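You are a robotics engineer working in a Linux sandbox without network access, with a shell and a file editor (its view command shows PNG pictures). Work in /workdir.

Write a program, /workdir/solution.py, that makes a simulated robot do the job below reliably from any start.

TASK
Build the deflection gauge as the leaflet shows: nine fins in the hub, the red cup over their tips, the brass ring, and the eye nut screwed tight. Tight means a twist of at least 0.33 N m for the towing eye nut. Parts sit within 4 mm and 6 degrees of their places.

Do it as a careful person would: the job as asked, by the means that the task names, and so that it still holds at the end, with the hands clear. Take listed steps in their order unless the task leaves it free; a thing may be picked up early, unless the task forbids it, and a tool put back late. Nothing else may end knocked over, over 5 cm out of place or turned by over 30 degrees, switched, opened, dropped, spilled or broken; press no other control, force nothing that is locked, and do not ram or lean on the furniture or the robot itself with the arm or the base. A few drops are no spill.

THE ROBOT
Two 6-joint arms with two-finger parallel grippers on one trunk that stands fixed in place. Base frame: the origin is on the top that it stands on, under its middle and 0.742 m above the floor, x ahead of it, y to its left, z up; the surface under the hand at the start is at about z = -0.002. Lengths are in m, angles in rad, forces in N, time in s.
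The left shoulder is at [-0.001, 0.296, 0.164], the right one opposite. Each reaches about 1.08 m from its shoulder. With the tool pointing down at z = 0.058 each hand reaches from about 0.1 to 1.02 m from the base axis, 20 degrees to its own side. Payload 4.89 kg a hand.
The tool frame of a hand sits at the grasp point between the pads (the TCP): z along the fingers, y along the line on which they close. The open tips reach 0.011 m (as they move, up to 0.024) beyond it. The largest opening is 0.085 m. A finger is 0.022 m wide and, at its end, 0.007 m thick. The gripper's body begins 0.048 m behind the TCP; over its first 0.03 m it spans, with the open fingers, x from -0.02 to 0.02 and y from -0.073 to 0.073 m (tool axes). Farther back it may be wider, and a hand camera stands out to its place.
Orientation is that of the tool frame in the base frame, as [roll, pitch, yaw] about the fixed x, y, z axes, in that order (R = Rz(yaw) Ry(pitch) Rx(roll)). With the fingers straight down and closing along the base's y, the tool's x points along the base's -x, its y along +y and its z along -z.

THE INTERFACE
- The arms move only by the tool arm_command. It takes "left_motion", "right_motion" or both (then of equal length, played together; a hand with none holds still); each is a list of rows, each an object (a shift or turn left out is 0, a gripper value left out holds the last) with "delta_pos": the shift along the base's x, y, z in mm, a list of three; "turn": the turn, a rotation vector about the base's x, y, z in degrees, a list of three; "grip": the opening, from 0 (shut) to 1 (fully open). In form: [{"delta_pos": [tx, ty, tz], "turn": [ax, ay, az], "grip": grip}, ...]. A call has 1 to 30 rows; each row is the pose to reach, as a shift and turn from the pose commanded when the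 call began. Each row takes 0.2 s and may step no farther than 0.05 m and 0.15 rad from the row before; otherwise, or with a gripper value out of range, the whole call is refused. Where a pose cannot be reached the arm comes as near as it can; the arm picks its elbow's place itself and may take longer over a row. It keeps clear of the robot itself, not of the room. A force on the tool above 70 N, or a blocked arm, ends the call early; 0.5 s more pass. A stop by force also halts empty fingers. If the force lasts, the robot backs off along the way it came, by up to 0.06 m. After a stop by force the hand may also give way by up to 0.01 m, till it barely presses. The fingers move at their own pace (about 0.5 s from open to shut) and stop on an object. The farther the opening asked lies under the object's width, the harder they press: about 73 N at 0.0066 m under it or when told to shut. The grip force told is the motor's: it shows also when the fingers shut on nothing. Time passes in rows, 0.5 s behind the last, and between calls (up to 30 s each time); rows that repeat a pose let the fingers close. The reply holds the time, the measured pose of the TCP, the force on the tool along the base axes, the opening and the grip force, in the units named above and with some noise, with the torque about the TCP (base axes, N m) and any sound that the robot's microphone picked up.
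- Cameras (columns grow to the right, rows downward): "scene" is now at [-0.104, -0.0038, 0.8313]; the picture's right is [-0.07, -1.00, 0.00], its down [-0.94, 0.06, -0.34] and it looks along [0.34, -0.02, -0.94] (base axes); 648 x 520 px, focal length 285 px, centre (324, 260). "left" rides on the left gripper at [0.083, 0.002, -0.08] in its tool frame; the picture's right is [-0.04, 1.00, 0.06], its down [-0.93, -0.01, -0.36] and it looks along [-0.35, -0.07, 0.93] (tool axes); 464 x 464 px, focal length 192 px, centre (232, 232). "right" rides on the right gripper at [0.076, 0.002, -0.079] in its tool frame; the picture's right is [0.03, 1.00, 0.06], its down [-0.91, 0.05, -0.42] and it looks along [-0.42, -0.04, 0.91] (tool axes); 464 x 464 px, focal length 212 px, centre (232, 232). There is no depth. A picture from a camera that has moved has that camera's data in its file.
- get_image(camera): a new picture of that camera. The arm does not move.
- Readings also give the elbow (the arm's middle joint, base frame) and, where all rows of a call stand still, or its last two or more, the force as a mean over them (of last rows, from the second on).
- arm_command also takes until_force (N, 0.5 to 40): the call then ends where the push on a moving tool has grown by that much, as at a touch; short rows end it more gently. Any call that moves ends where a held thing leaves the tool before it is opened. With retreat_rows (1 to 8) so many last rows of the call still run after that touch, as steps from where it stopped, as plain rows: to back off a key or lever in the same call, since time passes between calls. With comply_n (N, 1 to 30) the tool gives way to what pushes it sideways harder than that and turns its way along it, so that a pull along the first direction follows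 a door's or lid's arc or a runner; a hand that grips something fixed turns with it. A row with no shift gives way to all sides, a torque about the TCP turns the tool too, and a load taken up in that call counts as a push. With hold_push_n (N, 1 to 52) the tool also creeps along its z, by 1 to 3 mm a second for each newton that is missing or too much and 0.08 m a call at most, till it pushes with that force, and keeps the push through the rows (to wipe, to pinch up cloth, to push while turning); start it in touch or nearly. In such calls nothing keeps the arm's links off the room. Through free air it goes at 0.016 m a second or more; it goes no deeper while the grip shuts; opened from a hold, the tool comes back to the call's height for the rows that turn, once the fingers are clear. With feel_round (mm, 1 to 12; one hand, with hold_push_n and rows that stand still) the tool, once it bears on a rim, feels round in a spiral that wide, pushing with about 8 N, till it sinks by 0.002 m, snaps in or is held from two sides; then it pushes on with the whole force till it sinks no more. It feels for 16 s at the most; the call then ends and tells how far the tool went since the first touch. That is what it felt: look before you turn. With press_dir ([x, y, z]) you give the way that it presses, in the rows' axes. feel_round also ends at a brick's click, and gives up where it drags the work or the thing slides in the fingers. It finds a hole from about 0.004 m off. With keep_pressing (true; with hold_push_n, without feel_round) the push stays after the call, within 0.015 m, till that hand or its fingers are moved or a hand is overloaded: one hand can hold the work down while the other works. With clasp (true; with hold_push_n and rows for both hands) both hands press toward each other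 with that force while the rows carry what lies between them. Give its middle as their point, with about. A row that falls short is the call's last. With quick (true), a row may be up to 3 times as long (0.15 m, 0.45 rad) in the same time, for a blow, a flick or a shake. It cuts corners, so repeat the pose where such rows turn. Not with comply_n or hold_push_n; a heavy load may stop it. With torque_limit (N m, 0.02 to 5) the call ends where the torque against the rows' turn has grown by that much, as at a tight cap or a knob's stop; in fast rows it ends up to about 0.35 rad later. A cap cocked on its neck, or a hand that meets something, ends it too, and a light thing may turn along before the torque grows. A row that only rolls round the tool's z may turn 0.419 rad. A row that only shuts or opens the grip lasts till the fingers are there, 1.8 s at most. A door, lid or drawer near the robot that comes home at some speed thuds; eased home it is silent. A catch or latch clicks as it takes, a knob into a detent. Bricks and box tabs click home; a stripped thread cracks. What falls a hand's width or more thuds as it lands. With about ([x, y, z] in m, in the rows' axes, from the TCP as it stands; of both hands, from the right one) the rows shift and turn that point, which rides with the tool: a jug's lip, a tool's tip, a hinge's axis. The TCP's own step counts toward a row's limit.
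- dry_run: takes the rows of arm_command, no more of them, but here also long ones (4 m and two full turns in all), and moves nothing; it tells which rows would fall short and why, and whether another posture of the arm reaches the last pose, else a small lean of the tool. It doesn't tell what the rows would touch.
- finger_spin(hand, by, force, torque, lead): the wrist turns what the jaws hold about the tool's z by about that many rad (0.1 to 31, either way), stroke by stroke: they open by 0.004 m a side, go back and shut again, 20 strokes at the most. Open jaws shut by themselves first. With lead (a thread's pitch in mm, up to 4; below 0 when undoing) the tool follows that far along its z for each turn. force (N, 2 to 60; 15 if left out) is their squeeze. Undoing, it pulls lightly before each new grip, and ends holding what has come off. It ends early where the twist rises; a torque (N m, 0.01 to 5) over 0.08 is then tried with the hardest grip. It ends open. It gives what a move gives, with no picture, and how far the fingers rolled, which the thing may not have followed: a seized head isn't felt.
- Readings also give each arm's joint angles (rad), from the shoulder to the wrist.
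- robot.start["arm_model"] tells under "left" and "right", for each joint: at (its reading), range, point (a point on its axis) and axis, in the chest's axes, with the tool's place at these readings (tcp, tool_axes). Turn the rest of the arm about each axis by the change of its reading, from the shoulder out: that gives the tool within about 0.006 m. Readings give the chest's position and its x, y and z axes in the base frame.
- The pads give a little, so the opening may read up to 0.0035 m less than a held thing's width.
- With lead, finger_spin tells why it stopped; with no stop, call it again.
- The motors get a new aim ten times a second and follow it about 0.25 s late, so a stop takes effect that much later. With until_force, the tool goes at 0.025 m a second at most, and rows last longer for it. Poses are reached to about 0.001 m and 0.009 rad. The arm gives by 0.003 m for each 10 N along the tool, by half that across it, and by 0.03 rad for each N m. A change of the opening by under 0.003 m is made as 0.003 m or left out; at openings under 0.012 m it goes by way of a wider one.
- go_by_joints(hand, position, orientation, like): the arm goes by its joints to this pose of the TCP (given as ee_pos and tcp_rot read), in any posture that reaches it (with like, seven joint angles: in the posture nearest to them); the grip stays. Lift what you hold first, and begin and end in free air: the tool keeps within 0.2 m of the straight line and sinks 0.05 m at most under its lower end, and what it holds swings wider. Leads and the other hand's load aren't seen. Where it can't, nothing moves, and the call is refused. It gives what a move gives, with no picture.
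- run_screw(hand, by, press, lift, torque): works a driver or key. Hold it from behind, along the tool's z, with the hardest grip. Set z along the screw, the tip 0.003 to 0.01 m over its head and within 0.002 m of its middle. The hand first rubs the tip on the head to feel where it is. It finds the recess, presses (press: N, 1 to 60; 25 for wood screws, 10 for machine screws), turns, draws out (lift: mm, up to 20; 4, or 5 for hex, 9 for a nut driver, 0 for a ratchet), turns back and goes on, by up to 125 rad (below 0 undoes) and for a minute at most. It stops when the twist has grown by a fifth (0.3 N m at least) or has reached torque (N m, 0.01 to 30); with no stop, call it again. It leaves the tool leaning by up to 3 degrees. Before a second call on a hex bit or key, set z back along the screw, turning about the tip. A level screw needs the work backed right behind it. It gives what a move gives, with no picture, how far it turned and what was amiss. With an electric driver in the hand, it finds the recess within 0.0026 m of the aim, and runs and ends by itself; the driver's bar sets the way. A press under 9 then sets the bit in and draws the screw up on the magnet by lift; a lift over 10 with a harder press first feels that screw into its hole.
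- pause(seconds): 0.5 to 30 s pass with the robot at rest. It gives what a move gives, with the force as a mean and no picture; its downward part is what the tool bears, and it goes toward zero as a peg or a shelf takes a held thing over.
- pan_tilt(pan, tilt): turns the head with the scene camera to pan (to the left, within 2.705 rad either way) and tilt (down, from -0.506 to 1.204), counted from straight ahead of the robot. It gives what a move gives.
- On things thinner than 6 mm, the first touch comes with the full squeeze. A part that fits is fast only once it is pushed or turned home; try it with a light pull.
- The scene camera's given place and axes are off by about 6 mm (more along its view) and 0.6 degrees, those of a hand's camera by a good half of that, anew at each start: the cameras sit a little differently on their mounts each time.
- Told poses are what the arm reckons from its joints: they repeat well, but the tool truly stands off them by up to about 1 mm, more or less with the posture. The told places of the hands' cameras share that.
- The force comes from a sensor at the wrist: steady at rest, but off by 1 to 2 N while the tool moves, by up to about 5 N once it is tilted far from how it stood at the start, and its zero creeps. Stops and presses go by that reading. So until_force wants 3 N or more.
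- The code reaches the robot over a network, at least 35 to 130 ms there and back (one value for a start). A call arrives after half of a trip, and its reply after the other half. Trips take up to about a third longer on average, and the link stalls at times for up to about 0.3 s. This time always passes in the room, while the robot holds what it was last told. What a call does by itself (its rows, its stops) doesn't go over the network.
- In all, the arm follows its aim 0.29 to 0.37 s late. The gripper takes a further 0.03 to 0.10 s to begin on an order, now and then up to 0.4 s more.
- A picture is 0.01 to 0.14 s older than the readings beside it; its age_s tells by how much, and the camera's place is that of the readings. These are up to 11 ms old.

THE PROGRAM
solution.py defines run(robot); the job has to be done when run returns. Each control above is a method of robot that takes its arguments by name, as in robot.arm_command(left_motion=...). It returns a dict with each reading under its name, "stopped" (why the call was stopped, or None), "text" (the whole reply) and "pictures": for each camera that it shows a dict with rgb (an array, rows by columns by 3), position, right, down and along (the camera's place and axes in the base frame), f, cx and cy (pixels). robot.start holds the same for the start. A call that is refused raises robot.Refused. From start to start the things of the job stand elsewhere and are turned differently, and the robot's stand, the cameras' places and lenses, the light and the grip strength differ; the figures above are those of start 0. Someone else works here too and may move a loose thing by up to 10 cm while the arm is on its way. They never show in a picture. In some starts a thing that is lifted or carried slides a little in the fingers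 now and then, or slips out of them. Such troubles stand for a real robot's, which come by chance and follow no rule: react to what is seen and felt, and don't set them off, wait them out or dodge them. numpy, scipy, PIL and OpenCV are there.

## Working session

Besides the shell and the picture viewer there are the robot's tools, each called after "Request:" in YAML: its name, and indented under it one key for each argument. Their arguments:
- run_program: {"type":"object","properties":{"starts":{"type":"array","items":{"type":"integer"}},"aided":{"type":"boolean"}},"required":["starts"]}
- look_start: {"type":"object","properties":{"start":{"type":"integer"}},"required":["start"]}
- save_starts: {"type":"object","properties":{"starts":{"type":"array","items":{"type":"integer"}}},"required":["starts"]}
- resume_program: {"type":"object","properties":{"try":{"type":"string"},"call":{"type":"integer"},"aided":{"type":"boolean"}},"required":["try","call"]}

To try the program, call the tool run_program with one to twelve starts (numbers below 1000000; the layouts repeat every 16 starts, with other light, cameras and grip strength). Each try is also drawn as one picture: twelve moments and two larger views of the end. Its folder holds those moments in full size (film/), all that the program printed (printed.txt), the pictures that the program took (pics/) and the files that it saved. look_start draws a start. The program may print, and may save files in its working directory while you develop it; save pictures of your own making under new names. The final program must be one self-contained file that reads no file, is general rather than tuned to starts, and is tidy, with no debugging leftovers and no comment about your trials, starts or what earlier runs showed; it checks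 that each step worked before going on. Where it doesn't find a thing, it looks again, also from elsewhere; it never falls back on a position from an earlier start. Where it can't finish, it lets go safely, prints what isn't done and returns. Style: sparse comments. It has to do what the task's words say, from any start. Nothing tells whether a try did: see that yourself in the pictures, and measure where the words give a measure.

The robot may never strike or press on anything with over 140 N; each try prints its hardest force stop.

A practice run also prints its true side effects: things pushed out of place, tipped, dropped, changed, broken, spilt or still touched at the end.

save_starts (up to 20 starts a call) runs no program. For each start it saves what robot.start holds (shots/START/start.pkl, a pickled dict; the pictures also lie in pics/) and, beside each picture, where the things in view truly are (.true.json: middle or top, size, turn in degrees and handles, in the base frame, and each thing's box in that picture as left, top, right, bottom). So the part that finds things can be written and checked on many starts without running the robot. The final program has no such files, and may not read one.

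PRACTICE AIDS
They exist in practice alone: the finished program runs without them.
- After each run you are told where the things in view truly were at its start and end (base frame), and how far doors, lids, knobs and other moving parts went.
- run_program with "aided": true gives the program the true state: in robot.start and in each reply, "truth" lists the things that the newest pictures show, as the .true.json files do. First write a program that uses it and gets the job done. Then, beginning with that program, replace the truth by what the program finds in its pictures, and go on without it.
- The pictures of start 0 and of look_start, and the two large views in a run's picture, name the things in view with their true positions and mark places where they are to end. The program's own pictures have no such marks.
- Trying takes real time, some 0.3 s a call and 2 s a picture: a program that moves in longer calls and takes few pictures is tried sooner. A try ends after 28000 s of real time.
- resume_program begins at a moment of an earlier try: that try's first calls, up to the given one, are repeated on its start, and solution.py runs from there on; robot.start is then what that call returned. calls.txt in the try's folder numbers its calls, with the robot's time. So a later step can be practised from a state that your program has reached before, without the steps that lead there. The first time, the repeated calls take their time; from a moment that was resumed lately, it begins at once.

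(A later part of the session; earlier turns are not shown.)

View /workdir/dev/a.png

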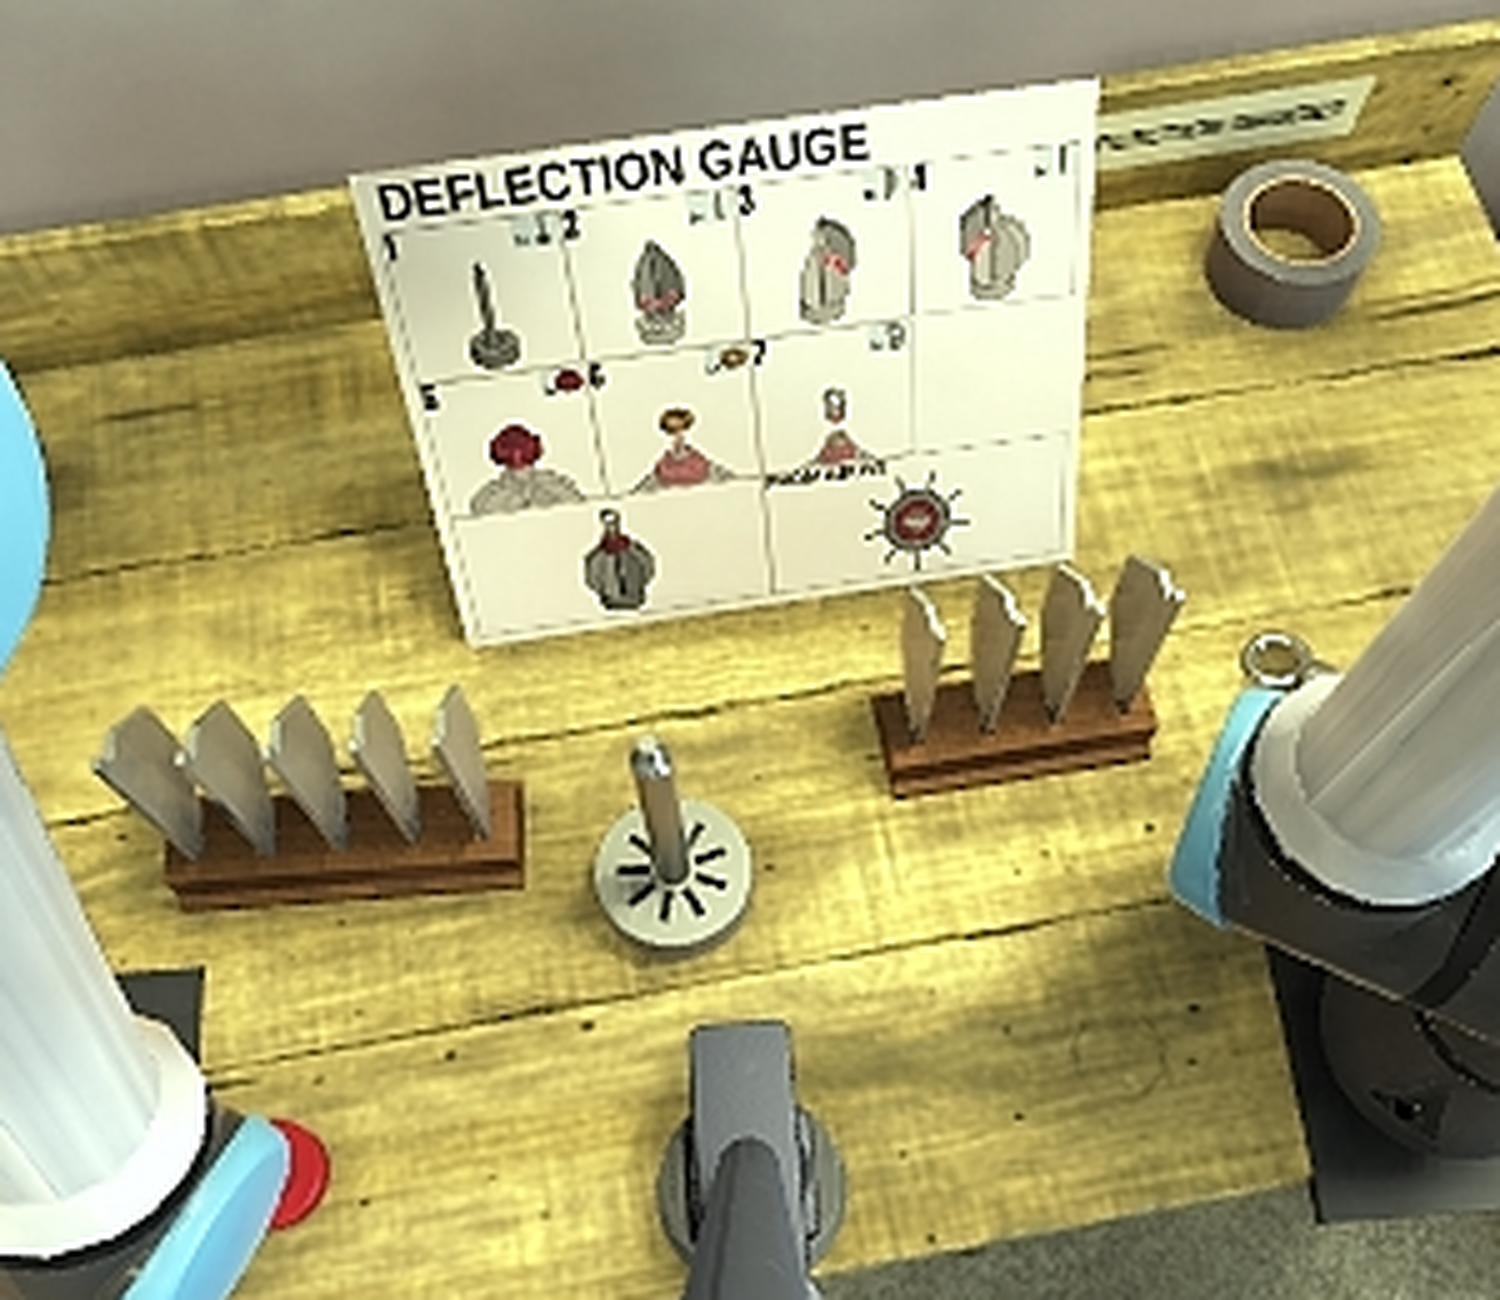

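View /workdir/dev/b.png

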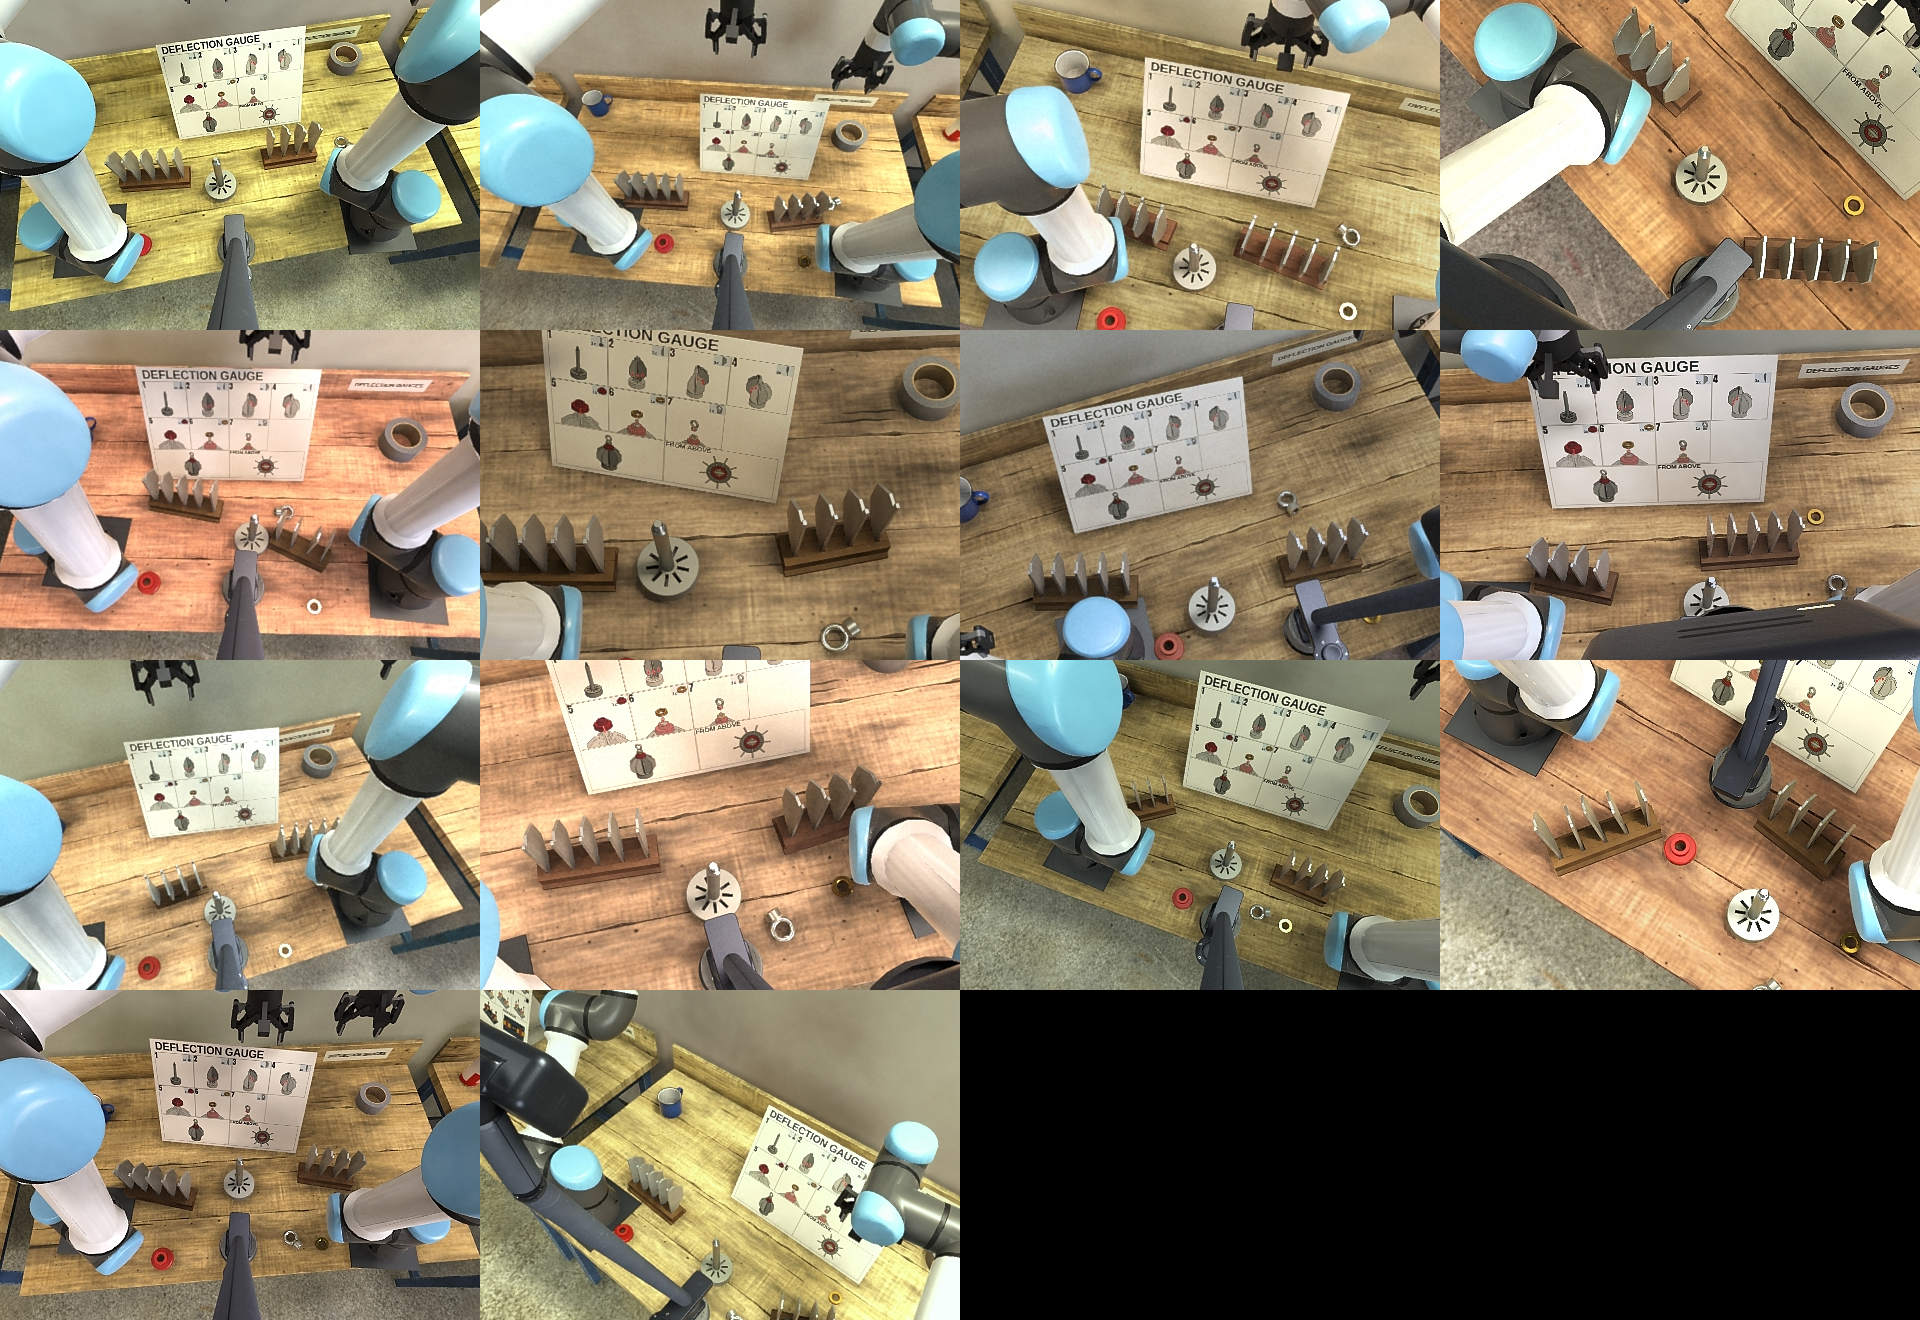

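```bash
cd /workdir; cat > dev/tab.py <<'E'
import json,glob,pickle,os
import numpy as np
np.set_printoptions(precision=3,suppress=True)
for s in sorted(os.listdir('shots'),key=int):
    d=pickle.load(open(f'shots/{s}/start.pkl','rb'))
    print('== start',s,d['left_ee_pos'],d['right_ee_pos'],d.get('head pan, tilt'),[ (k,v['f'],v['rgb'].shape[:2]) for k,v in d['pictures'].items()], d['pictures']['scene']['position'], d['pictures']['scene']['along'])
    print('   chest',d.get('chest position'),'bases',d['arm_model']['left']['point'][0],d['arm_model']['right']['point'][0])
    f=f'shots/{s}/pics/000_scene.true.json'
    if not os.path.exists(f): print(list(d.keys()));continue
    T=json.load(open(f))['things']
    print('   fins',[(t['centre'][:2],t['yaw']) for t in T if t['name']=='gauge fin'],[t['size'] for t in T if t['name']=='gauge fin'][:1])
    for t in T:
        if t['name'] in('gauge fin','lid','penetrating oil can','duct tape'): continue
        print('  ',t['name'],t['centre'],t['size'],t['yaw'],t['tilt'],t['foot_top_z'])
E
python3 dev/tab.py
```

```text
== start 0 [0.5603, 0.0247, 0.3452] [0.5478, -0.5493, 0.312] [-0.068, 1.223] [('scene', 285.0, (520, 648)), ('right', 211.8, (464, 464)), ('left', 191.5, (464, 464))] [-0.104 -0.004  0.831] [ 0.339 -0.023 -0.94 ]
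   chest [-0.0, -0.0002, 0.1639] bases [0.06, 0.42, 0.0] [0.06, -0.42, 0.0]
   fins [([0.247, 0.32], 0.0), ([0.247, 0.277], 0.0), ([0.247, 0.233], 0.0), ([0.247, 0.19], 3.0), ([0.247, 0.146], 0.0), ([0.289, -0.121], 5.0), ([0.293, -0.164], 5.0), ([0.297, -0.208], 5.0), ([0.301, -0.251], 5.0)] [[0.06, 0.005, 0.16]]
   gauge hub and shaft [0.189, 0.033, 0.104] [0.096, 0.096, 0.213] -23.0 0 [-0.002, 0.211]
   red fin cup [0.03, 0.274, 0.014] [0.061, 0.061, 0.031] 112.0 0 [-0.002, 0.029]
   towing eye nut [0.306, -0.37, 0.008] [0.048, 0.029, 0.062] 132.0 103 [-0.013, 0.029]
   leaflet [0.476, -0.035, 0.127] [0.408, 0.187, 0.258] -85.0 0 [-0.002, 0.256]
== start 1 [0.4705, 0.0652, 0.3903] [0.513, -0.2823, 0.2714] [0.145, 1.133] [('scene', 254.3, (520, 648)), ('right', 194.2, (464, 464)), ('left', 218.0, (464, 464))] [-0.097  0.009  0.837] [ 0.419  0.061 -0.906]
   chest [-0.0, -0.0, 0.1639] bases [0.06, 0.42, 0.0] [0.06, -0.42, 0.0]
   fins [([0.186, 0.372], 5.0), ([0.19, 0.328], 5.0), ([0.195, 0.283], 5.0), ([0.199, 0.239], 5.0), ([0.203, 0.195], 5.0), ([0.176, -0.123], 15.0), ([0.188, -0.166], 15.0), ([0.199, -0.21], 15.0), ([0.21, -0.253], 15.0)] [[0.062, 0.005, 0.164]]
   gauge hub and shaft [0.158, 0.007, 0.104] [0.098, 0.098, 0.217] 157.0 0 [-0.004, 0.213]
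   red fin cup [0.03, 0.221, 0.012] [0.063, 0.063, 0.032] -69.0 0 [-0.004, 0.028]
   brass thrust ring [0.043, -0.23, 0.001] [0.038, 0.038, 0.011] 119.0 0 [-0.004, 0.006]
   towing eye nut [0.249, -0.312, 0.006] [0.05, 0.03, 0.063] -153.0 103 [-0.015, 0.028]
   leaflet [0.412, -0.036, 0.12] [0.393, 0.18, 0.249] -87.0 0 [-0.004, 0.244]
   wooden fin holder [0.178, -0.192, 0.013] [0.172, 0.074, 0.034] -75.0 0 [-0.004, 0.03]
== start 3 [0.5824, 0.4856, 0.3407] [0.4745, -0.0054, 0.3363] None [('scene', 526.8, (520, 648)), ('right', 232.5, (464, 464)), ('left', 197.2, (464, 464))] [-0.101  0.059  1.105] [ 0.374  0.052 -0.926]
   chest [-0.0001, 0.0, 0.164] bases [0.06, 0.42, 0.0] [0.06, -0.42, 0.0]
   fins [([0.171, -0.162], 167.0), ([0.181, -0.121], 167.0), ([0.19, -0.08], 167.0), ([0.2, -0.039], 167.0), ([0.21, 0.002], 164.0), ([0.204, 0.183], 167.0), ([0.214, 0.224], 167.0), ([0.223, 0.265], 167.0), ([0.232, 0.306], 167.0)] [[0.058, 0.005, 0.154]]
   gauge hub and shaft [0.148, 0.101, 0.094] [0.092, 0.092, 0.205] 149.0 0 [-0.009, 0.196]
   red fin cup [0.015, 0.255, 0.006] [0.059, 0.059, 0.03] -177.0 0 [-0.009, 0.021]
   brass thrust ring [0.11, -0.229, -0.004] [0.036, 0.036, 0.01] 70.0 0 [-0.009, 0.001]
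   towing eye nut [0.276, -0.224, 0.001] [0.047, 0.028, 0.059] -34.0 103 [-0.019, 0.022]
   leaflet [0.435, 0.053, 0.12] [0.407, 0.187, 0.257] -93.0 0 [-0.009, 0.248]
   enamel mug [0.579, 0.449, 0.029] [0.112, 0.081, 0.076] -94.0 0 [-0.009, 0.067]
   wooden fin holder [0.205, -0.083, 0.007] [0.204, 0.07, 0.032] 77.0 0 [-0.009, 0.023]
== start 4 [0.2373, 0.3077, 0.2938] [0.3839, 0.0569, 0.2941] None [('scene', 619.3, (520, 648)), ('right', 196.1, (464, 464)), ('left', 206.4, (464, 464))] [-0.069 -0.025  1.009] [ 0.18   0.167 -0.969]
   chest [-0.0002, -0.0002, 0.1639] bases [0.06, 0.42, 0.0] [0.06, -0.42, 0.0]
   fins [([0.183, -0.15], -140.0), ([0.158, -0.12], -140.0), ([0.133, -0.091], -140.0), ([0.107, -0.061], -140.0), ([0.082, -0.032], -140.0), ([0.202, 0.248], 177.0), ([0.205, 0.286], 177.0), ([0.207, 0.325], 177.0), ([0.209, 0.364], 177.0)] [[0.054, 0.005, 0.142]]
   gauge hub and shaft [0.13, 0.126, 0.088] [0.085, 0.085, 0.189] 2.0 0 [-0.007, 0.182]
   red fin cup [0.092, 0.293, 0.007] [0.054, 0.054, 0.028] -133.0 0 [-0.007, 0.021]
   brass thrust ring [0.268, -0.088, -0.002] [0.033, 0.033, 0.009] 0.0 0 [-0.007, 0.003]
   towing eye nut [0.062, -0.241, 0.003] [0.043, 0.026, 0.055] -142.0 103 [-0.016, 0.021]
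   leaflet [0.458, 0.065, 0.134] [0.445, 0.204, 0.281] -96.0 0 [-0.007, 0.274]
   wooden fin holder [0.22, 0.305, 0.008] [0.15, 0.065, 0.03] 87.0 0 [-0.007, 0.023]
   wooden fin holder [0.143, -0.082, 0.008] [0.188, 0.065, 0.03] 130.0 0 [-0.007, 0.023]
== start 5 [0.4745, -0.0189, 0.2947] [0.5543, -0.5616, 0.3493] [0.098, 1.216] [('scene', 314.6, (520, 648)), ('right', 222.2, (464, 464)), ('left', 238.1, (464, 464))] [-0.103  0.006  0.832] [ 0.346  0.034 -0.938]
   chest [0.0001, 0.0001, 0.164] bases [0.06, 0.42, 0.0] [0.06, -0.42, 0.0]
   fins [([0.234, 0.257], -6.0), ([0.23, 0.216], -6.0), ([0.226, 0.175], -6.0), ([0.222, 0.134], -6.0), ([0.218, 0.093], -6.0), ([0.154, -0.081], -21.0), ([0.139, -0.12], -21.0), ([0.122, -0.163], -20.0), ([0.115, -0.198], -21.0)] [[0.057, 0.005, 0.151]]
   gauge hub and shaft [0.126, -0.011, 0.098] [0.09, 0.09, 0.2] -4.0 0 [-0.002, 0.198]
   red fin cup [-0.01, 0.241, 0.012] [0.058, 0.058, 0.029] -166.0 0 [-0.002, 0.027]
   brass thrust ring [-0.03, -0.181, 0.003] [0.035, 0.035, 0.01] 76.0 0 [-0.002, 0.008]
   towing eye nut [0.216, -0.097, 0.008] [0.046, 0.027, 0.058] 10.0 103 [-0.012, 0.027]
   leaflet [0.4, 0.074, 0.133] [0.427, 0.196, 0.27] -86.0 0 [-0.002, 0.268]
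== start 6 [0.4731, 0.3017, 0.3159] [0.5134, -0.2819, 0.3157] None [('scene', 668.6, (520, 648)), ('right', 223.7, (464, 464)), ('left', 194.3, (464, 464))] [-0.102  0.023  1.042] [ 0.374  0.026 -0.927]
   chest [0.0001, 0.0001, 0.164] bases [0.06, 0.42, 0.0] [0.06, -0.42, 0.0]
   fins [([0.21, 0.408], 3.0), ([0.213, 0.363], 3.0), ([0.215, 0.318], 3.0), ([0.217, 0.273], 3.0), ([0.22, 0.228], 3.0), ([0.266, -0.071], 15.0), ([0.277, -0.115], 15.0), ([0.289, -0.158], 15.0), ([0.3, -0.202], 15.0)] [[0.062, 0.005, 0.165]]
   gauge hub and shaft [0.207, 0.122, 0.105] [0.099, 0.099, 0.22] 71.0 0 [-0.005, 0.215]
   red fin cup [0.03, 0.171, 0.011] [0.063, 0.063, 0.032] 136.0 0 [-0.005, 0.027]
   brass thrust ring [0.0, -0.192, 0.001] [0.039, 0.039, 0.011] 108.0 0 [-0.005, 0.006]
   towing eye nut [0.118, -0.151, 0.006] [0.05, 0.03, 0.064] -145.0 103 [-0.016, 0.028]
   leaflet [0.45, 0.137, 0.119] [0.392, 0.18, 0.248] -97.0 0 [-0.005, 0.243]
   wooden fin holder [0.199, 0.317, 0.012] [0.219, 0.075, 0.034] -87.0 0 [-0.005, 0.03]
== start 7 [0.0331, 0.6418, 0.3286] [0.5128, -0.282, 0.2721] None [('scene', 714.3, (520, 648)), ('right', 198.6, (464, 464)), ('left', 230.3, (464, 464))] [-0.315  0.338  1.477] [ 0.39  -0.107 -0.915]
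   chest [0.0, 0.0001, 0.1641] bases [0.06, 0.42, 0.0] [0.06, -0.42, 0.0]
   fins [([0.237, 0.521], -14.0), ([0.226, 0.477], -14.0), ([0.215, 0.433], -14.0), ([0.205, 0.39], -14.0), ([0.194, 0.346], -14.0), ([0.154, 0.0], -2.0), ([0.152, -0.044], -2.0), ([0.15, -0.089], -2.0), ([0.148, -0.134], -2.0)] [[0.062, 0.005, 0.165]]
   gauge hub and shaft [0.091, 0.19, 0.103] [0.098, 0.098, 0.219] 115.0 0 [-0.006, 0.212]
   red fin cup [0.037, 0.297, 0.01] [0.063, 0.063, 0.032] 89.0 0 [-0.006, 0.026]
   brass thrust ring [-0.004, -0.137, -0.001] [0.039, 0.039, 0.011] -33.0 0 [-0.006, 0.004]
   towing eye nut [0.295, -0.047, 0.004] [0.05, 0.03, 0.063] 103.0 103 [-0.017, 0.026]
   wooden fin holder [0.2, 0.437, 0.011] [0.218, 0.075, 0.034] -104.0 0 [-0.006, 0.028]
== start 8 [0.4201, 0.2216, 0.2904] [0.5117, -0.2299, 0.3854] None [('scene', 537.6, (520, 648)), ('right', 229.1, (464, 464)), ('left', 219.0, (464, 464))] [-0.128  0.035  1.03 ] [ 0.396  0.007 -0.918]
   chest [-0.0001, 0.0, 0.1639] bases [0.06, 0.42, 0.0] [0.06, -0.42, 0.0]
   fins [([0.237, -0.029], 5.0), ([0.241, -0.069], 5.0), ([0.244, -0.109], 5.0), ([0.248, -0.149], 5.0), ([0.252, -0.189], 5.0), ([0.188, 0.287], -11.0), ([0.18, 0.247], -11.0), ([0.173, 0.208], -11.0), ([0.165, 0.168], -11.0)] [[0.056, 0.005, 0.148]]
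   gauge hub and shaft [0.115, -0.025, 0.096] [0.088, 0.088, 0.196] -175.0 0 [-0.002, 0.194]
   brass thrust ring [0.309, -0.255, 0.003] [0.035, 0.035, 0.01] -51.0 0 [-0.002, 0.008]
   towing eye nut [0.16, -0.285, 0.008] [0.045, 0.027, 0.057] 86.0 103 [-0.012, 0.027]
   leaflet [0.432, 0.079, 0.139] [0.446, 0.204, 0.281] -87.0 0 [-0.002, 0.28]
   wooden fin holder [0.162, 0.23, 0.013] [0.156, 0.067, 0.031] -101.0 0 [-0.002, 0.029]
== start 9 [0.5608, 0.0186, 0.3684] [0.5482, -0.5792, 0.3633] [-0.197, 1.091] [('scene', 285.6, (520, 648)), ('right', 211.9, (464, 464)), ('left', 229.0, (464, 464))] [-0.095 -0.013  0.84 ] [ 0.452 -0.091 -0.887]
   chest [-0.0001, 0.0, 0.164] bases [0.06, 0.42, 0.0] [0.06, -0.42, 0.0]
   fins [([0.246, -0.368], 178.0), ([0.247, -0.328], 178.0), ([0.248, -0.288], 178.0), ([0.249, -0.248], 178.0), ([0.25, -0.207], -179.0), ([0.198, 0.042], -172.0), ([0.193, 0.082], -172.0), ([0.187, 0.121], -172.0), ([0.182, 0.161], -172.0)] [[0.056, 0.005, 0.148]]
   gauge hub and shaft [0.113, 0.0, 0.096] [0.088, 0.088, 0.196] 178.0 0 [-0.002, 0.194]
   red fin cup [0.011, 0.207, 0.012] [0.057, 0.057, 0.029] 173.0 0 [-0.002, 0.027]
   brass thrust ring [-0.022, -0.152, 0.003] [0.035, 0.035, 0.01] 87.0 0 [-0.002, 0.007]
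   towing eye nut [0.143, -0.312, 0.007] [0.045, 0.027, 0.057] 119.0 103 [-0.012, 0.027]
   leaflet [0.481, -0.038, 0.132] [0.424, 0.194, 0.268] -94.0 0 [-0.002, 0.265]
== start 10 [0.474, 0.0275, 0.3876] [0.3246, -0.3461, 0.3604] None [('scene', 571.2, (520, 648)), ('right', 220.7, (464, 464)), ('left', 206.9, (464, 464))] [-0.084  0.049  0.997] [ 0.301 -0.091 -0.949]
   chest [0.0001, -0.0002, 0.1641] bases [0.06, 0.42, 0.0] [0.06, -0.42, 0.0]
['stopped', 'text', 'time_s', 'left_ee_pos', 'left_tcp_rot', 'left_contact_force', 'left_moment', 'left_width', 'left_grasp_force', 'left_joint angles', 'left_elbow', 'right_ee_pos', 'right_tcp_rot', 'right_contact_force', 'right_moment', 'right_width', 'right_grasp_force', 'right_joint angles', 'right_elbow', 'chest position', 'chest axes', 'pictures', 'arm_model']
== start 11 [0.5759, 0.277, 0.3049] [0.5086, -0.2356, 0.3759] [0.377, 1.201] [('scene', 308.3, (520, 648)), ('right', 221.9, (464, 464)), ('left', 225.5, (464, 464))] [-0.106  0.021  0.833] [ 0.337  0.133 -0.932]
   chest [0.0, 0.0, 0.164] bases [0.06, 0.42, 0.0] [0.06, -0.42, 0.0]
['stopped', 'text', 'time_s', 'left_ee_pos', 'left_tcp_rot', 'left_contact_force', 'left_moment', 'left_width', 'left_grasp_force', 'left_joint angles', 'left_elbow', 'right_ee_pos', 'right_tcp_rot', 'right_contact_force', 'right_moment', 'right_width', 'right_grasp_force', 'right_joint angles', 'right_elbow', 'chest position', 'chest axes', 'head pan, tilt', 'pictures', 'arm_model']
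== start 13 [0.4459, 0.4935, 0.3284] [0.6533, -0.282, 0.2722] None [('scene', 714.3, (520, 648)), ('right', 220.1, (464, 464)), ('left', 236.2, (464, 464))] [0.47  0.114 1.164] [-0.264 -0.135 -0.955]
   chest [0.0, -0.0001, 0.1642] bases [0.06, 0.42, 0.0] [0.06, -0.42, 0.0]
   fins [([0.256, -0.231], -131.0), ([0.227, -0.197], -131.0), ([0.198, -0.179], -132.0), ([0.173, -0.147], -131.0), ([0.139, -0.117], -131.0), ([0.029, 0.085], 166.0), ([0.038, 0.123], 166.0), ([0.047, 0.161], 166.0), ([0.056, 0.199], 166.0)] [[0.054, 0.005, 0.143]]
   gauge hub and shaft [0.214, 0.124, 0.091] [0.085, 0.085, 0.19] -102.0 0 [-0.004, 0.186]
   red fin cup [0.164, -0.035, 0.01] [0.055, 0.055, 0.028] 22.0 0 [-0.004, 0.024]
   brass thrust ring [0.179, 0.286, 0.001] [0.033, 0.033, 0.009] 159.0 0 [-0.004, 0.005]
   towing eye nut [0.319, 0.195, 0.005] [0.043, 0.026, 0.055] 67.0 103 [-0.014, 0.024]
== start 14 [0.4739, -0.0317, 0.3065] [0.513, -0.282, 0.3065] [0.051, 1.187] [('scene', 282.8, (520, 648)), ('right', 220.8, (464, 464)), ('left', 201.5, (464, 464))] [-0.101  0.003  0.834] [ 0.374  0.019 -0.927]
   chest [0.0, 0.0001, 0.1639] bases [0.06, 0.42, 0.0] [0.06, -0.42, 0.0]
   fins [([0.179, 0.326], -9.0), ([0.172, 0.283], -9.0), ([0.165, 0.24], -9.0), ([0.159, 0.198], -9.0), ([0.152, 0.155], -9.0), ([0.254, -0.201], -7.0), ([0.249, -0.244], -7.0), ([0.244, -0.287], -7.0), ([0.239, -0.33], -7.0)] [[0.06, 0.005, 0.159]]
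   gauge hub and shaft [0.184, 0.007, 0.099] [0.095, 0.095, 0.211] 113.0 0 [-0.007, 0.204]
   red fin cup [-0.045, 0.213, 0.009] [0.061, 0.061, 0.031] 0.0 0 [-0.007, 0.024]
   brass thrust ring [0.018, -0.243, -0.002] [0.037, 0.037, 0.01] 0.0 0 [-0.007, 0.004]
   towing eye nut [0.027, -0.156, 0.004] [0.048, 0.029, 0.061] 129.0 103 [-0.017, 0.025]
   leaflet [0.421, 0.042, 0.134] [0.445, 0.204, 0.281] -93.0 0 [-0.007, 0.275]
   wooden fin holder [0.231, -0.264, 0.01] [0.167, 0.072, 0.033] -97.0 0 [-0.007, 0.026]
== start 15 [0.4554, 0.7265, 0.4755] [0.2988, -0.2481, 0.3037] None [('scene', 437.2, (520, 648)), ('right', 197.4, (464, 464)), ('left', 212.8, (464, 464))] [-0.221 -0.287  1.112] [ 0.456  0.365 -0.812]
   chest [0.0001, 0.0001, 0.164] bases [0.06, 0.42, 0.0] [0.06, -0.42, 0.0]
['stopped', 'text', 'time_s', 'left_ee_pos', 'left_tcp_rot', 'left_contact_force', 'left_moment', 'left_width', 'left_grasp_force', 'left_joint angles', 'left_elbow', 'right_ee_pos', 'right_tcp_rot', 'right_contact_force', 'right_moment', 'right_width', 'right_grasp_force', 'right_joint angles', 'right_elbow', 'chest position', 'chest axes', 'pictures', 'arm_model']
```

```bash
cd /workdir; python3 -c "
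from PIL import Image, ImageDraw
ss=[4,7,8,13,15,10]
W=Image.new('RGB',(3*648,2*520))
for i,s in enumerate(ss):
    im=Image.open(f'shots/{s}/pics/000_scene.png'); ImageDraw.Draw(im).text((5,5),str(s),fill=(255,0,0))
    W.paste(im,(i%3*648,i//3*520))
W.save('dev/b.png')
"
```

```text
(no output)
```

View /workdir/dev/b.png

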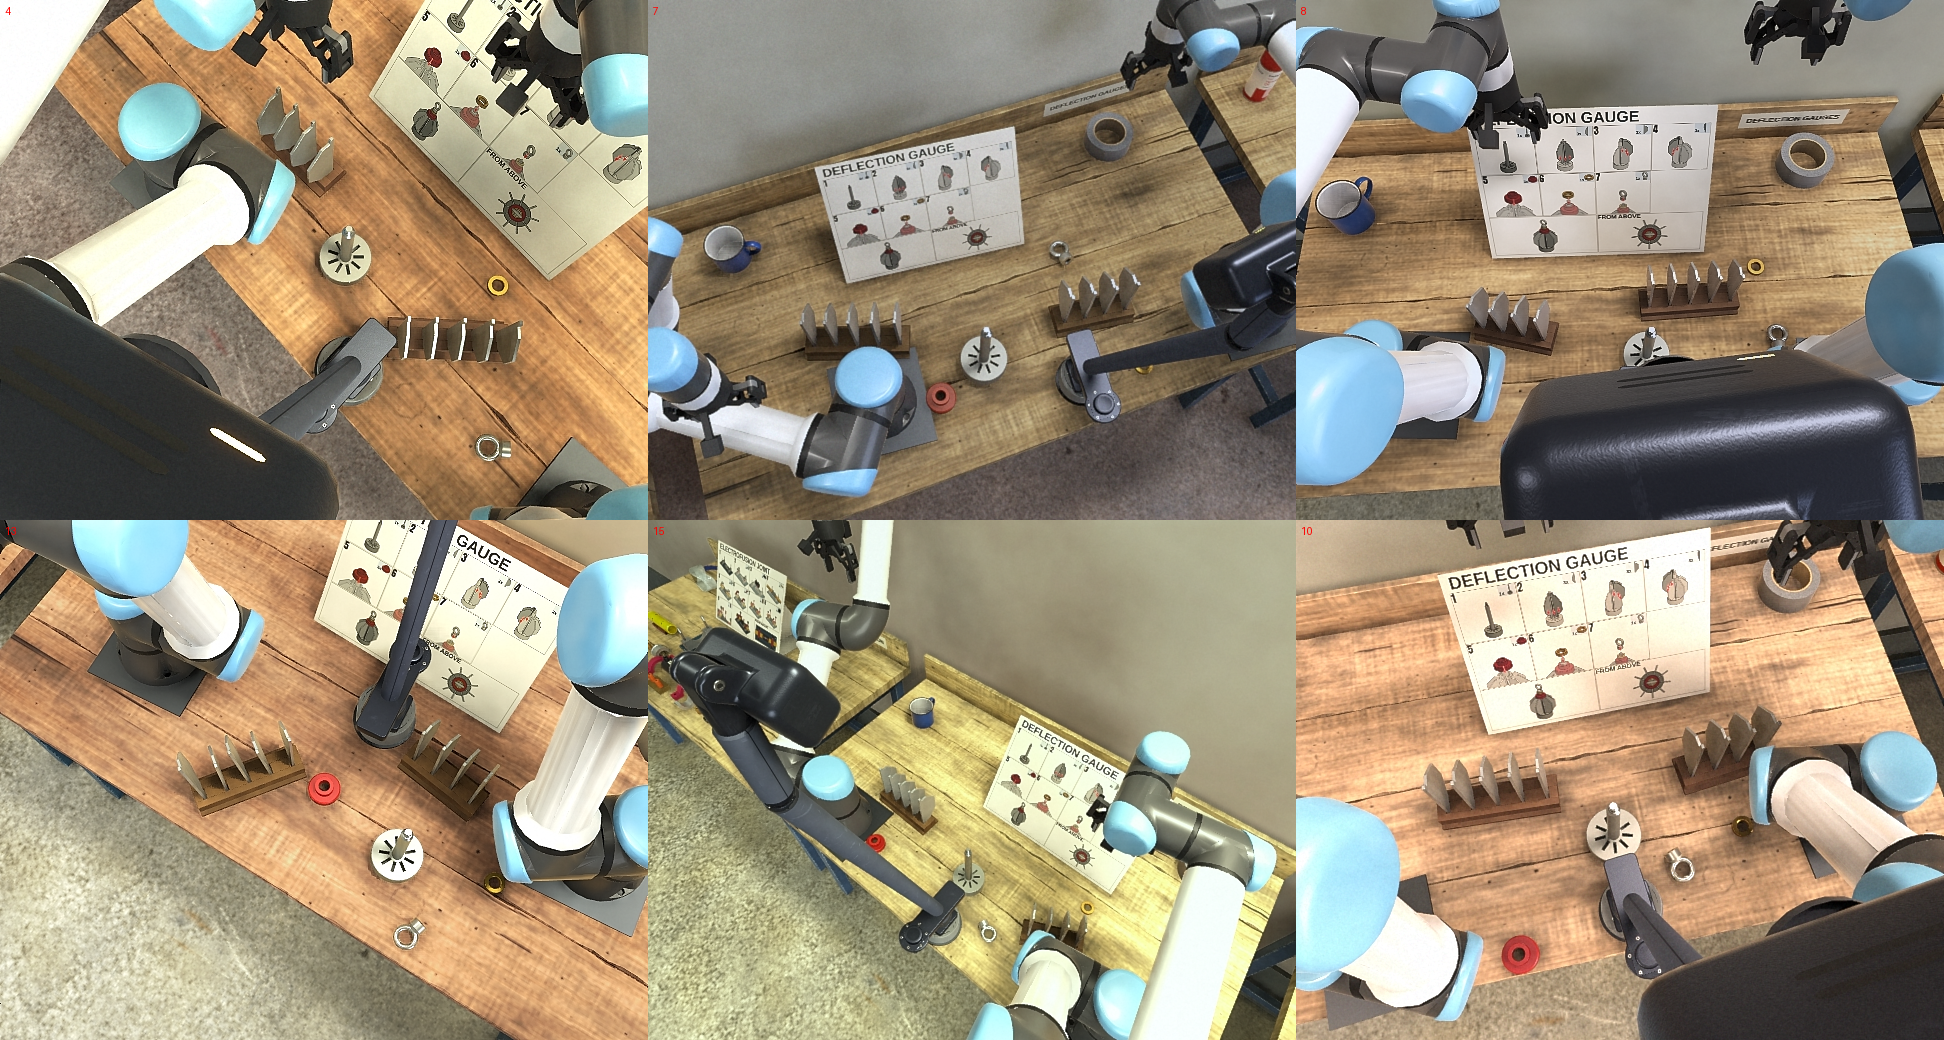

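Request:
save_starts:
  starts: [16,17,18,19,20,26,27,28,29,31,32,48]

```text
shots/16: start.pkl, pics/000_scene.true.json, pics/000_right.true.json, pics/000_left.true.json
shots/17: start.pkl, pics/000_scene.true.json, pics/000_right.true.json, pics/000_left.true.json
shots/18: start.pkl, pics/000_scene.true.json, pics/000_right.true.json, pics/000_left.true.json
shots/19: start.pkl, pics/000_scene.true.json, pics/000_right.true.json, pics/000_left.true.json
shots/20: start.pkl, pics/000_scene.true.json, pics/000_right.true.json, pics/000_left.true.json
shots/26: start.pkl, 
shots/27: start.pkl, 
start 28: the simulator could not run this start; take another
shots/29: start.pkl, pics/000_scene.true.json, pics/000_right.true.json, pics/000_left.true.json
shots/31: start.pkl, 
shots/32: start.pkl, pics/000_scene.true.json, pics/000_right.true.json, pics/000_left.true.json
shots/48: start.pkl, pics/000_scene.true.json, pics/000_right.true.json, pics/000_left.true.json
```

```bash
cd /workdir; cat > dev/lib0.py <<'E'
import numpy as np, pickle, time
from scipy.spatial.transform import Rotation as Rot
LOG=[]
def down(yaw=0.0):
    return Rot.from_euler('z',yaw,degrees=True).as_matrix()@np.diag([-1.,1,-1])
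def rv(v): return Rot.from_rotvec(v,degrees=True).as_matrix()
class B:
    def __init__(s,robot):
        s.r=robot; s.last=robot.start; s.pics=[]
    def pose(s,h):
        return np.array(s.last[h+'_ee_pos']),Rot.from_euler('xyz',s.last[h+'_tcp_rot']).as_matrix()
    def rows(s,h,p,R,grip=None,step=.04,ang=.13):
        p0,R0=s.pose(h); p=np.array(p,float)
        w=Rot.from_matrix(R@R0.T).as_rotvec()
        n=int(max(1,np.ceil(np.linalg.norm(p-p0)/step),np.ceil(np.linalg.norm(w)/ang)))
        out=[]
        for i in range(1,n+1):
            r={'delta_pos':list((p-p0)*1000*i/n),'turn':list(np.degrees(w)*i/n)}
            if grip is not None: r['grip']=grip
            out.append(r)
        return out
    def go(s,h,p,R,grip=None,step=.04,**kw):
        for k in range(3):
            rows=s.rows(h,p,R,grip,step)
            t=time.time()
            s.last=s.r.arm_command(**{h+'_motion':rows[:30]},**kw)
            if len(rows)<=30 or s.last['stopped']: break
        print('go',h,np.round(p,4),'->',s.last[h+'_ee_pos'],s.last[h+'_contact_force'],s.last[h+'_width'],s.last['stopped'],'t',s.last['time_s'],round(time.time()-t,2))
        return s.last
    def pic(s,c,tag=''):
        r=s.r.get_image(camera=c)
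        p=dict(r['pictures'][c]); p['cam']=c; p['tag']=tag
        p['reply']={k:v for k,v in r.items() if k!='pictures'}
        p['last']={k:v for k,v in s.last.items() if k!='pictures'}
        s.pics.append(p); return p
    def save(s):
        pickle.dump(s.pics,open('pics.pkl','wb'))
E
cat dev/lib0.py > solution.py; cat >> solution.py <<'E'
def run(robot):
    b=B(robot)
    print([x for x in dir(robot) if not x.startswith('_')])
    print(robot.start.get('truth'))
    r=b.go('left',[0.38,-0.035,0.34],down())
    print(r['text']); print(list(r.keys()), list(r.get('pictures',{}).keys()))
    b.go('left',[0.43,-0.035,0.235],rv([0,-25,0])@down())
    p=b.pic('left','leaflet'); print(p['reply'])
    b.go('left',[0.46,0.05,0.22],rv([0,-25,0])@down()); b.pic('left','leaflet')
    b.go('left',[0.47,-0.12,0.22],rv([0,-25,0])@down()); b.pic('left','leaflet')
    b.go('left',[0.38,0.0,0.34],down())
    b.go('left',[0.28,0.033,0.25],down()); b.pic('left','hub')
    for tgt,yaw in (([0.03,0.274,0.1],0),([0.03,0.274,0.1],90),([0.189,0.033,0.25],180),([0.0,0.0,0.25],0),([0.05,0.05,0.25],0)):
        for h in('left','right'):
            rows=b.rows(h,tgt,down(yaw),step=.1,ang=.3)
            t=time.time();r=robot.dry_run(**{h+'_motion':rows}); print(h,tgt,yaw,len(rows),{k:v for k,v in r.items() if k not in('truth',)},time.time()-t)
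    b.go('left',[0.33,0.23,0.25],down()); b.pic('left','rack')
    b.pic('scene')
    b.save()
E
```

```text
(no output)
```

Request:
run_program:
  starts: [0]
  aided: true

```text
start 0: the program ran to its end; ended at 12 s after 23 calls; force stops 0; side effects: none; picture: runs/004_start0/film.png
truly, at the start (base frame, m): gauge hub and shaft middle [0.189, 0.033, 0.104], turned -23.0 degrees; gauge fin middle [0.247, 0.32, 0.086], turned 0.0 degrees; gauge fin middle [0.247, 0.277, 0.086], turned 0.0 degrees; gauge fin middle [0.247, 0.233, 0.086], turned 0.0 degrees; gauge fin middle [0.247, 0.19, 0.086], turned 3.0 degrees; gauge fin middle [0.247, 0.146, 0.086], turned 0.0 degrees; gauge fin middle [0.289, -0.121, 0.086], turned 5.0 degrees; gauge fin middle [0.293, -0.164, 0.086], turned 5.0 degrees; gauge fin middle [0.297, -0.208, 0.086], turned 5.0 degrees; gauge fin middle [0.301, -0.251, 0.086], turned 5.0 degrees; red fin cup middle [0.03, 0.274, 0.014], turned 112.0 degrees; towing eye nut middle [0.306, -0.37, 0.008], turned 132.0 degrees; leaflet middle [0.476, -0.035, 0.127], turned -85.0 degrees; duct tape middle [0.637, -0.437, 0.021], turned 59.0 degrees; lid middle [0.669, -0.814, 0.146], turned -69.0 degrees; penetrating oil can middle [0.669, -0.814, 0.076], turned -69.0 degrees
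truly, at the end (base frame, m): gauge hub and shaft middle [0.189, 0.033, 0.104], turned -23.0 degrees; gauge fin middle [0.247, 0.32, 0.086], turned 0.0 degrees; gauge fin middle [0.247, 0.277, 0.086], turned 0.0 degrees; gauge fin middle [0.247, 0.233, 0.086], turned 0.0 degrees; gauge fin middle [0.247, 0.19, 0.086], turned 3.0 degrees; gauge fin middle [0.247, 0.146, 0.086], turned 0.0 degrees; gauge fin middle [0.289, -0.121, 0.086], turned 5.0 degrees; gauge fin middle [0.293, -0.164, 0.086], turned 5.0 degrees; gauge fin middle [0.297, -0.208, 0.086], turned 5.0 degrees; gauge fin middle [0.301, -0.251, 0.086], turned 5.0 degrees; red fin cup middle [0.03, 0.274, 0.014], turned 112.0 degrees; towing eye nut middle [0.306, -0.37, 0.008], turned 132.0 degrees; wooden fin holder middle [0.232, 0.233, 0.015], turned -90.0 degrees; duct tape middle [0.637, -0.437, 0.021], turned 59.0 degrees; lid middle [0.669, -0.814, 0.146], turned -69.0 degrees; leaflet middle [0.476, -0.035, 0.127], turned -85.0 degrees
eft hand would fall short: row 8, 9, 10, 11 (row 8: joint 6 at its end (1 is at the shoulder); short by 0.003 m and 0.07 rad; another posture of the arm reaches the last pose)', 'left hand would fall short': 'row 8, 9, 10, 11 (row 8: joint 6 at its end (1 is at the shoulder); short by 0.003 m and 0.07 rad; another posture of the arm reaches the last pose)', 'pictures': {}} 0.12457942962646484
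right [0.189, 0.033, 0.25] 180 11 {'stopped': None, 'text': 'right hand would fall short: row 10, 11 (row 10: the arm would meet the other arm; short by 0.005 m and 0.017 rad; no clear posture reaches the last pose from here; it does with the tool turned by [0.262, 0.0, 0.0] rad about the base axes)', 'right hand would fall short': 'row 10, 11 (row 10: the arm would meet the other arm; short by 0.005 m and 0.017 rad; no clear posture reaches the last pose from here; it does with the tool turned by [0.262, 0.0, 0.0] rad about the base axes)', 'pictures': {}} 0.14346909523010254
left [0.0, 0.0, 0.25] 0 3 {'stopped': None, 'text': "left hand would fall short: row 3 (row 3: the arm would meet the robot's body; short by 0.056 m and 0.0 rad; no clear posture reaches the last pose from here; it does with the tool turned by [-0.524, 0.0, 0.0] rad about the base axes)", 'left hand would fall short': "row 3 (row 3: the arm would meet the robot's body; short by 0.056 m and 0.0 rad; no clear posture reaches the last pose from here; it does with the tool turned by [-0.524, 0.0, 0.0] rad about the base axes)", 'pictures': {}} 0.11267662048339844
right [0.0, 0.0, 0.25] 0 8 {'stopped': None, 'text': "right hand would fall short: row 8 (row 8: the arm would meet the robot's body; short by 0.046 m and 0.0 rad; no clear posture reaches the last pose from here; it does with the tool turned by [-0.524, 0.0, 0.0] rad about the base axes)", 'right hand would fall short': "row 8 (row 8: the arm would meet the robot's body; short by 0.046 m and 0.0 rad; no clear posture reaches the last pose from here; it does with the tool turned by [-0.524, 0.0, 0.0] rad about the base axes)", 'pictures': {}} 0.14452338218688965
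left [0.05, 0.05, 0.25] 0 3 {'stopped': None, 'text': 'every row is in reach', 'every row is in reach': '', 'pictures': {}} 0.09038615226745605
right [0.05, 0.05, 0.25] 0 8 {'stopped': None, 'text': 'every row is in reach', 'every row is in reach': '', 'pictures': {}} 0.11190962791442871
go left [0.33 0.23 0.25] -> [0.3294, 0.2292, 0.2495] [-0.4, -0.6, -0.1] 0.0851 None t 12.1 1.13
```

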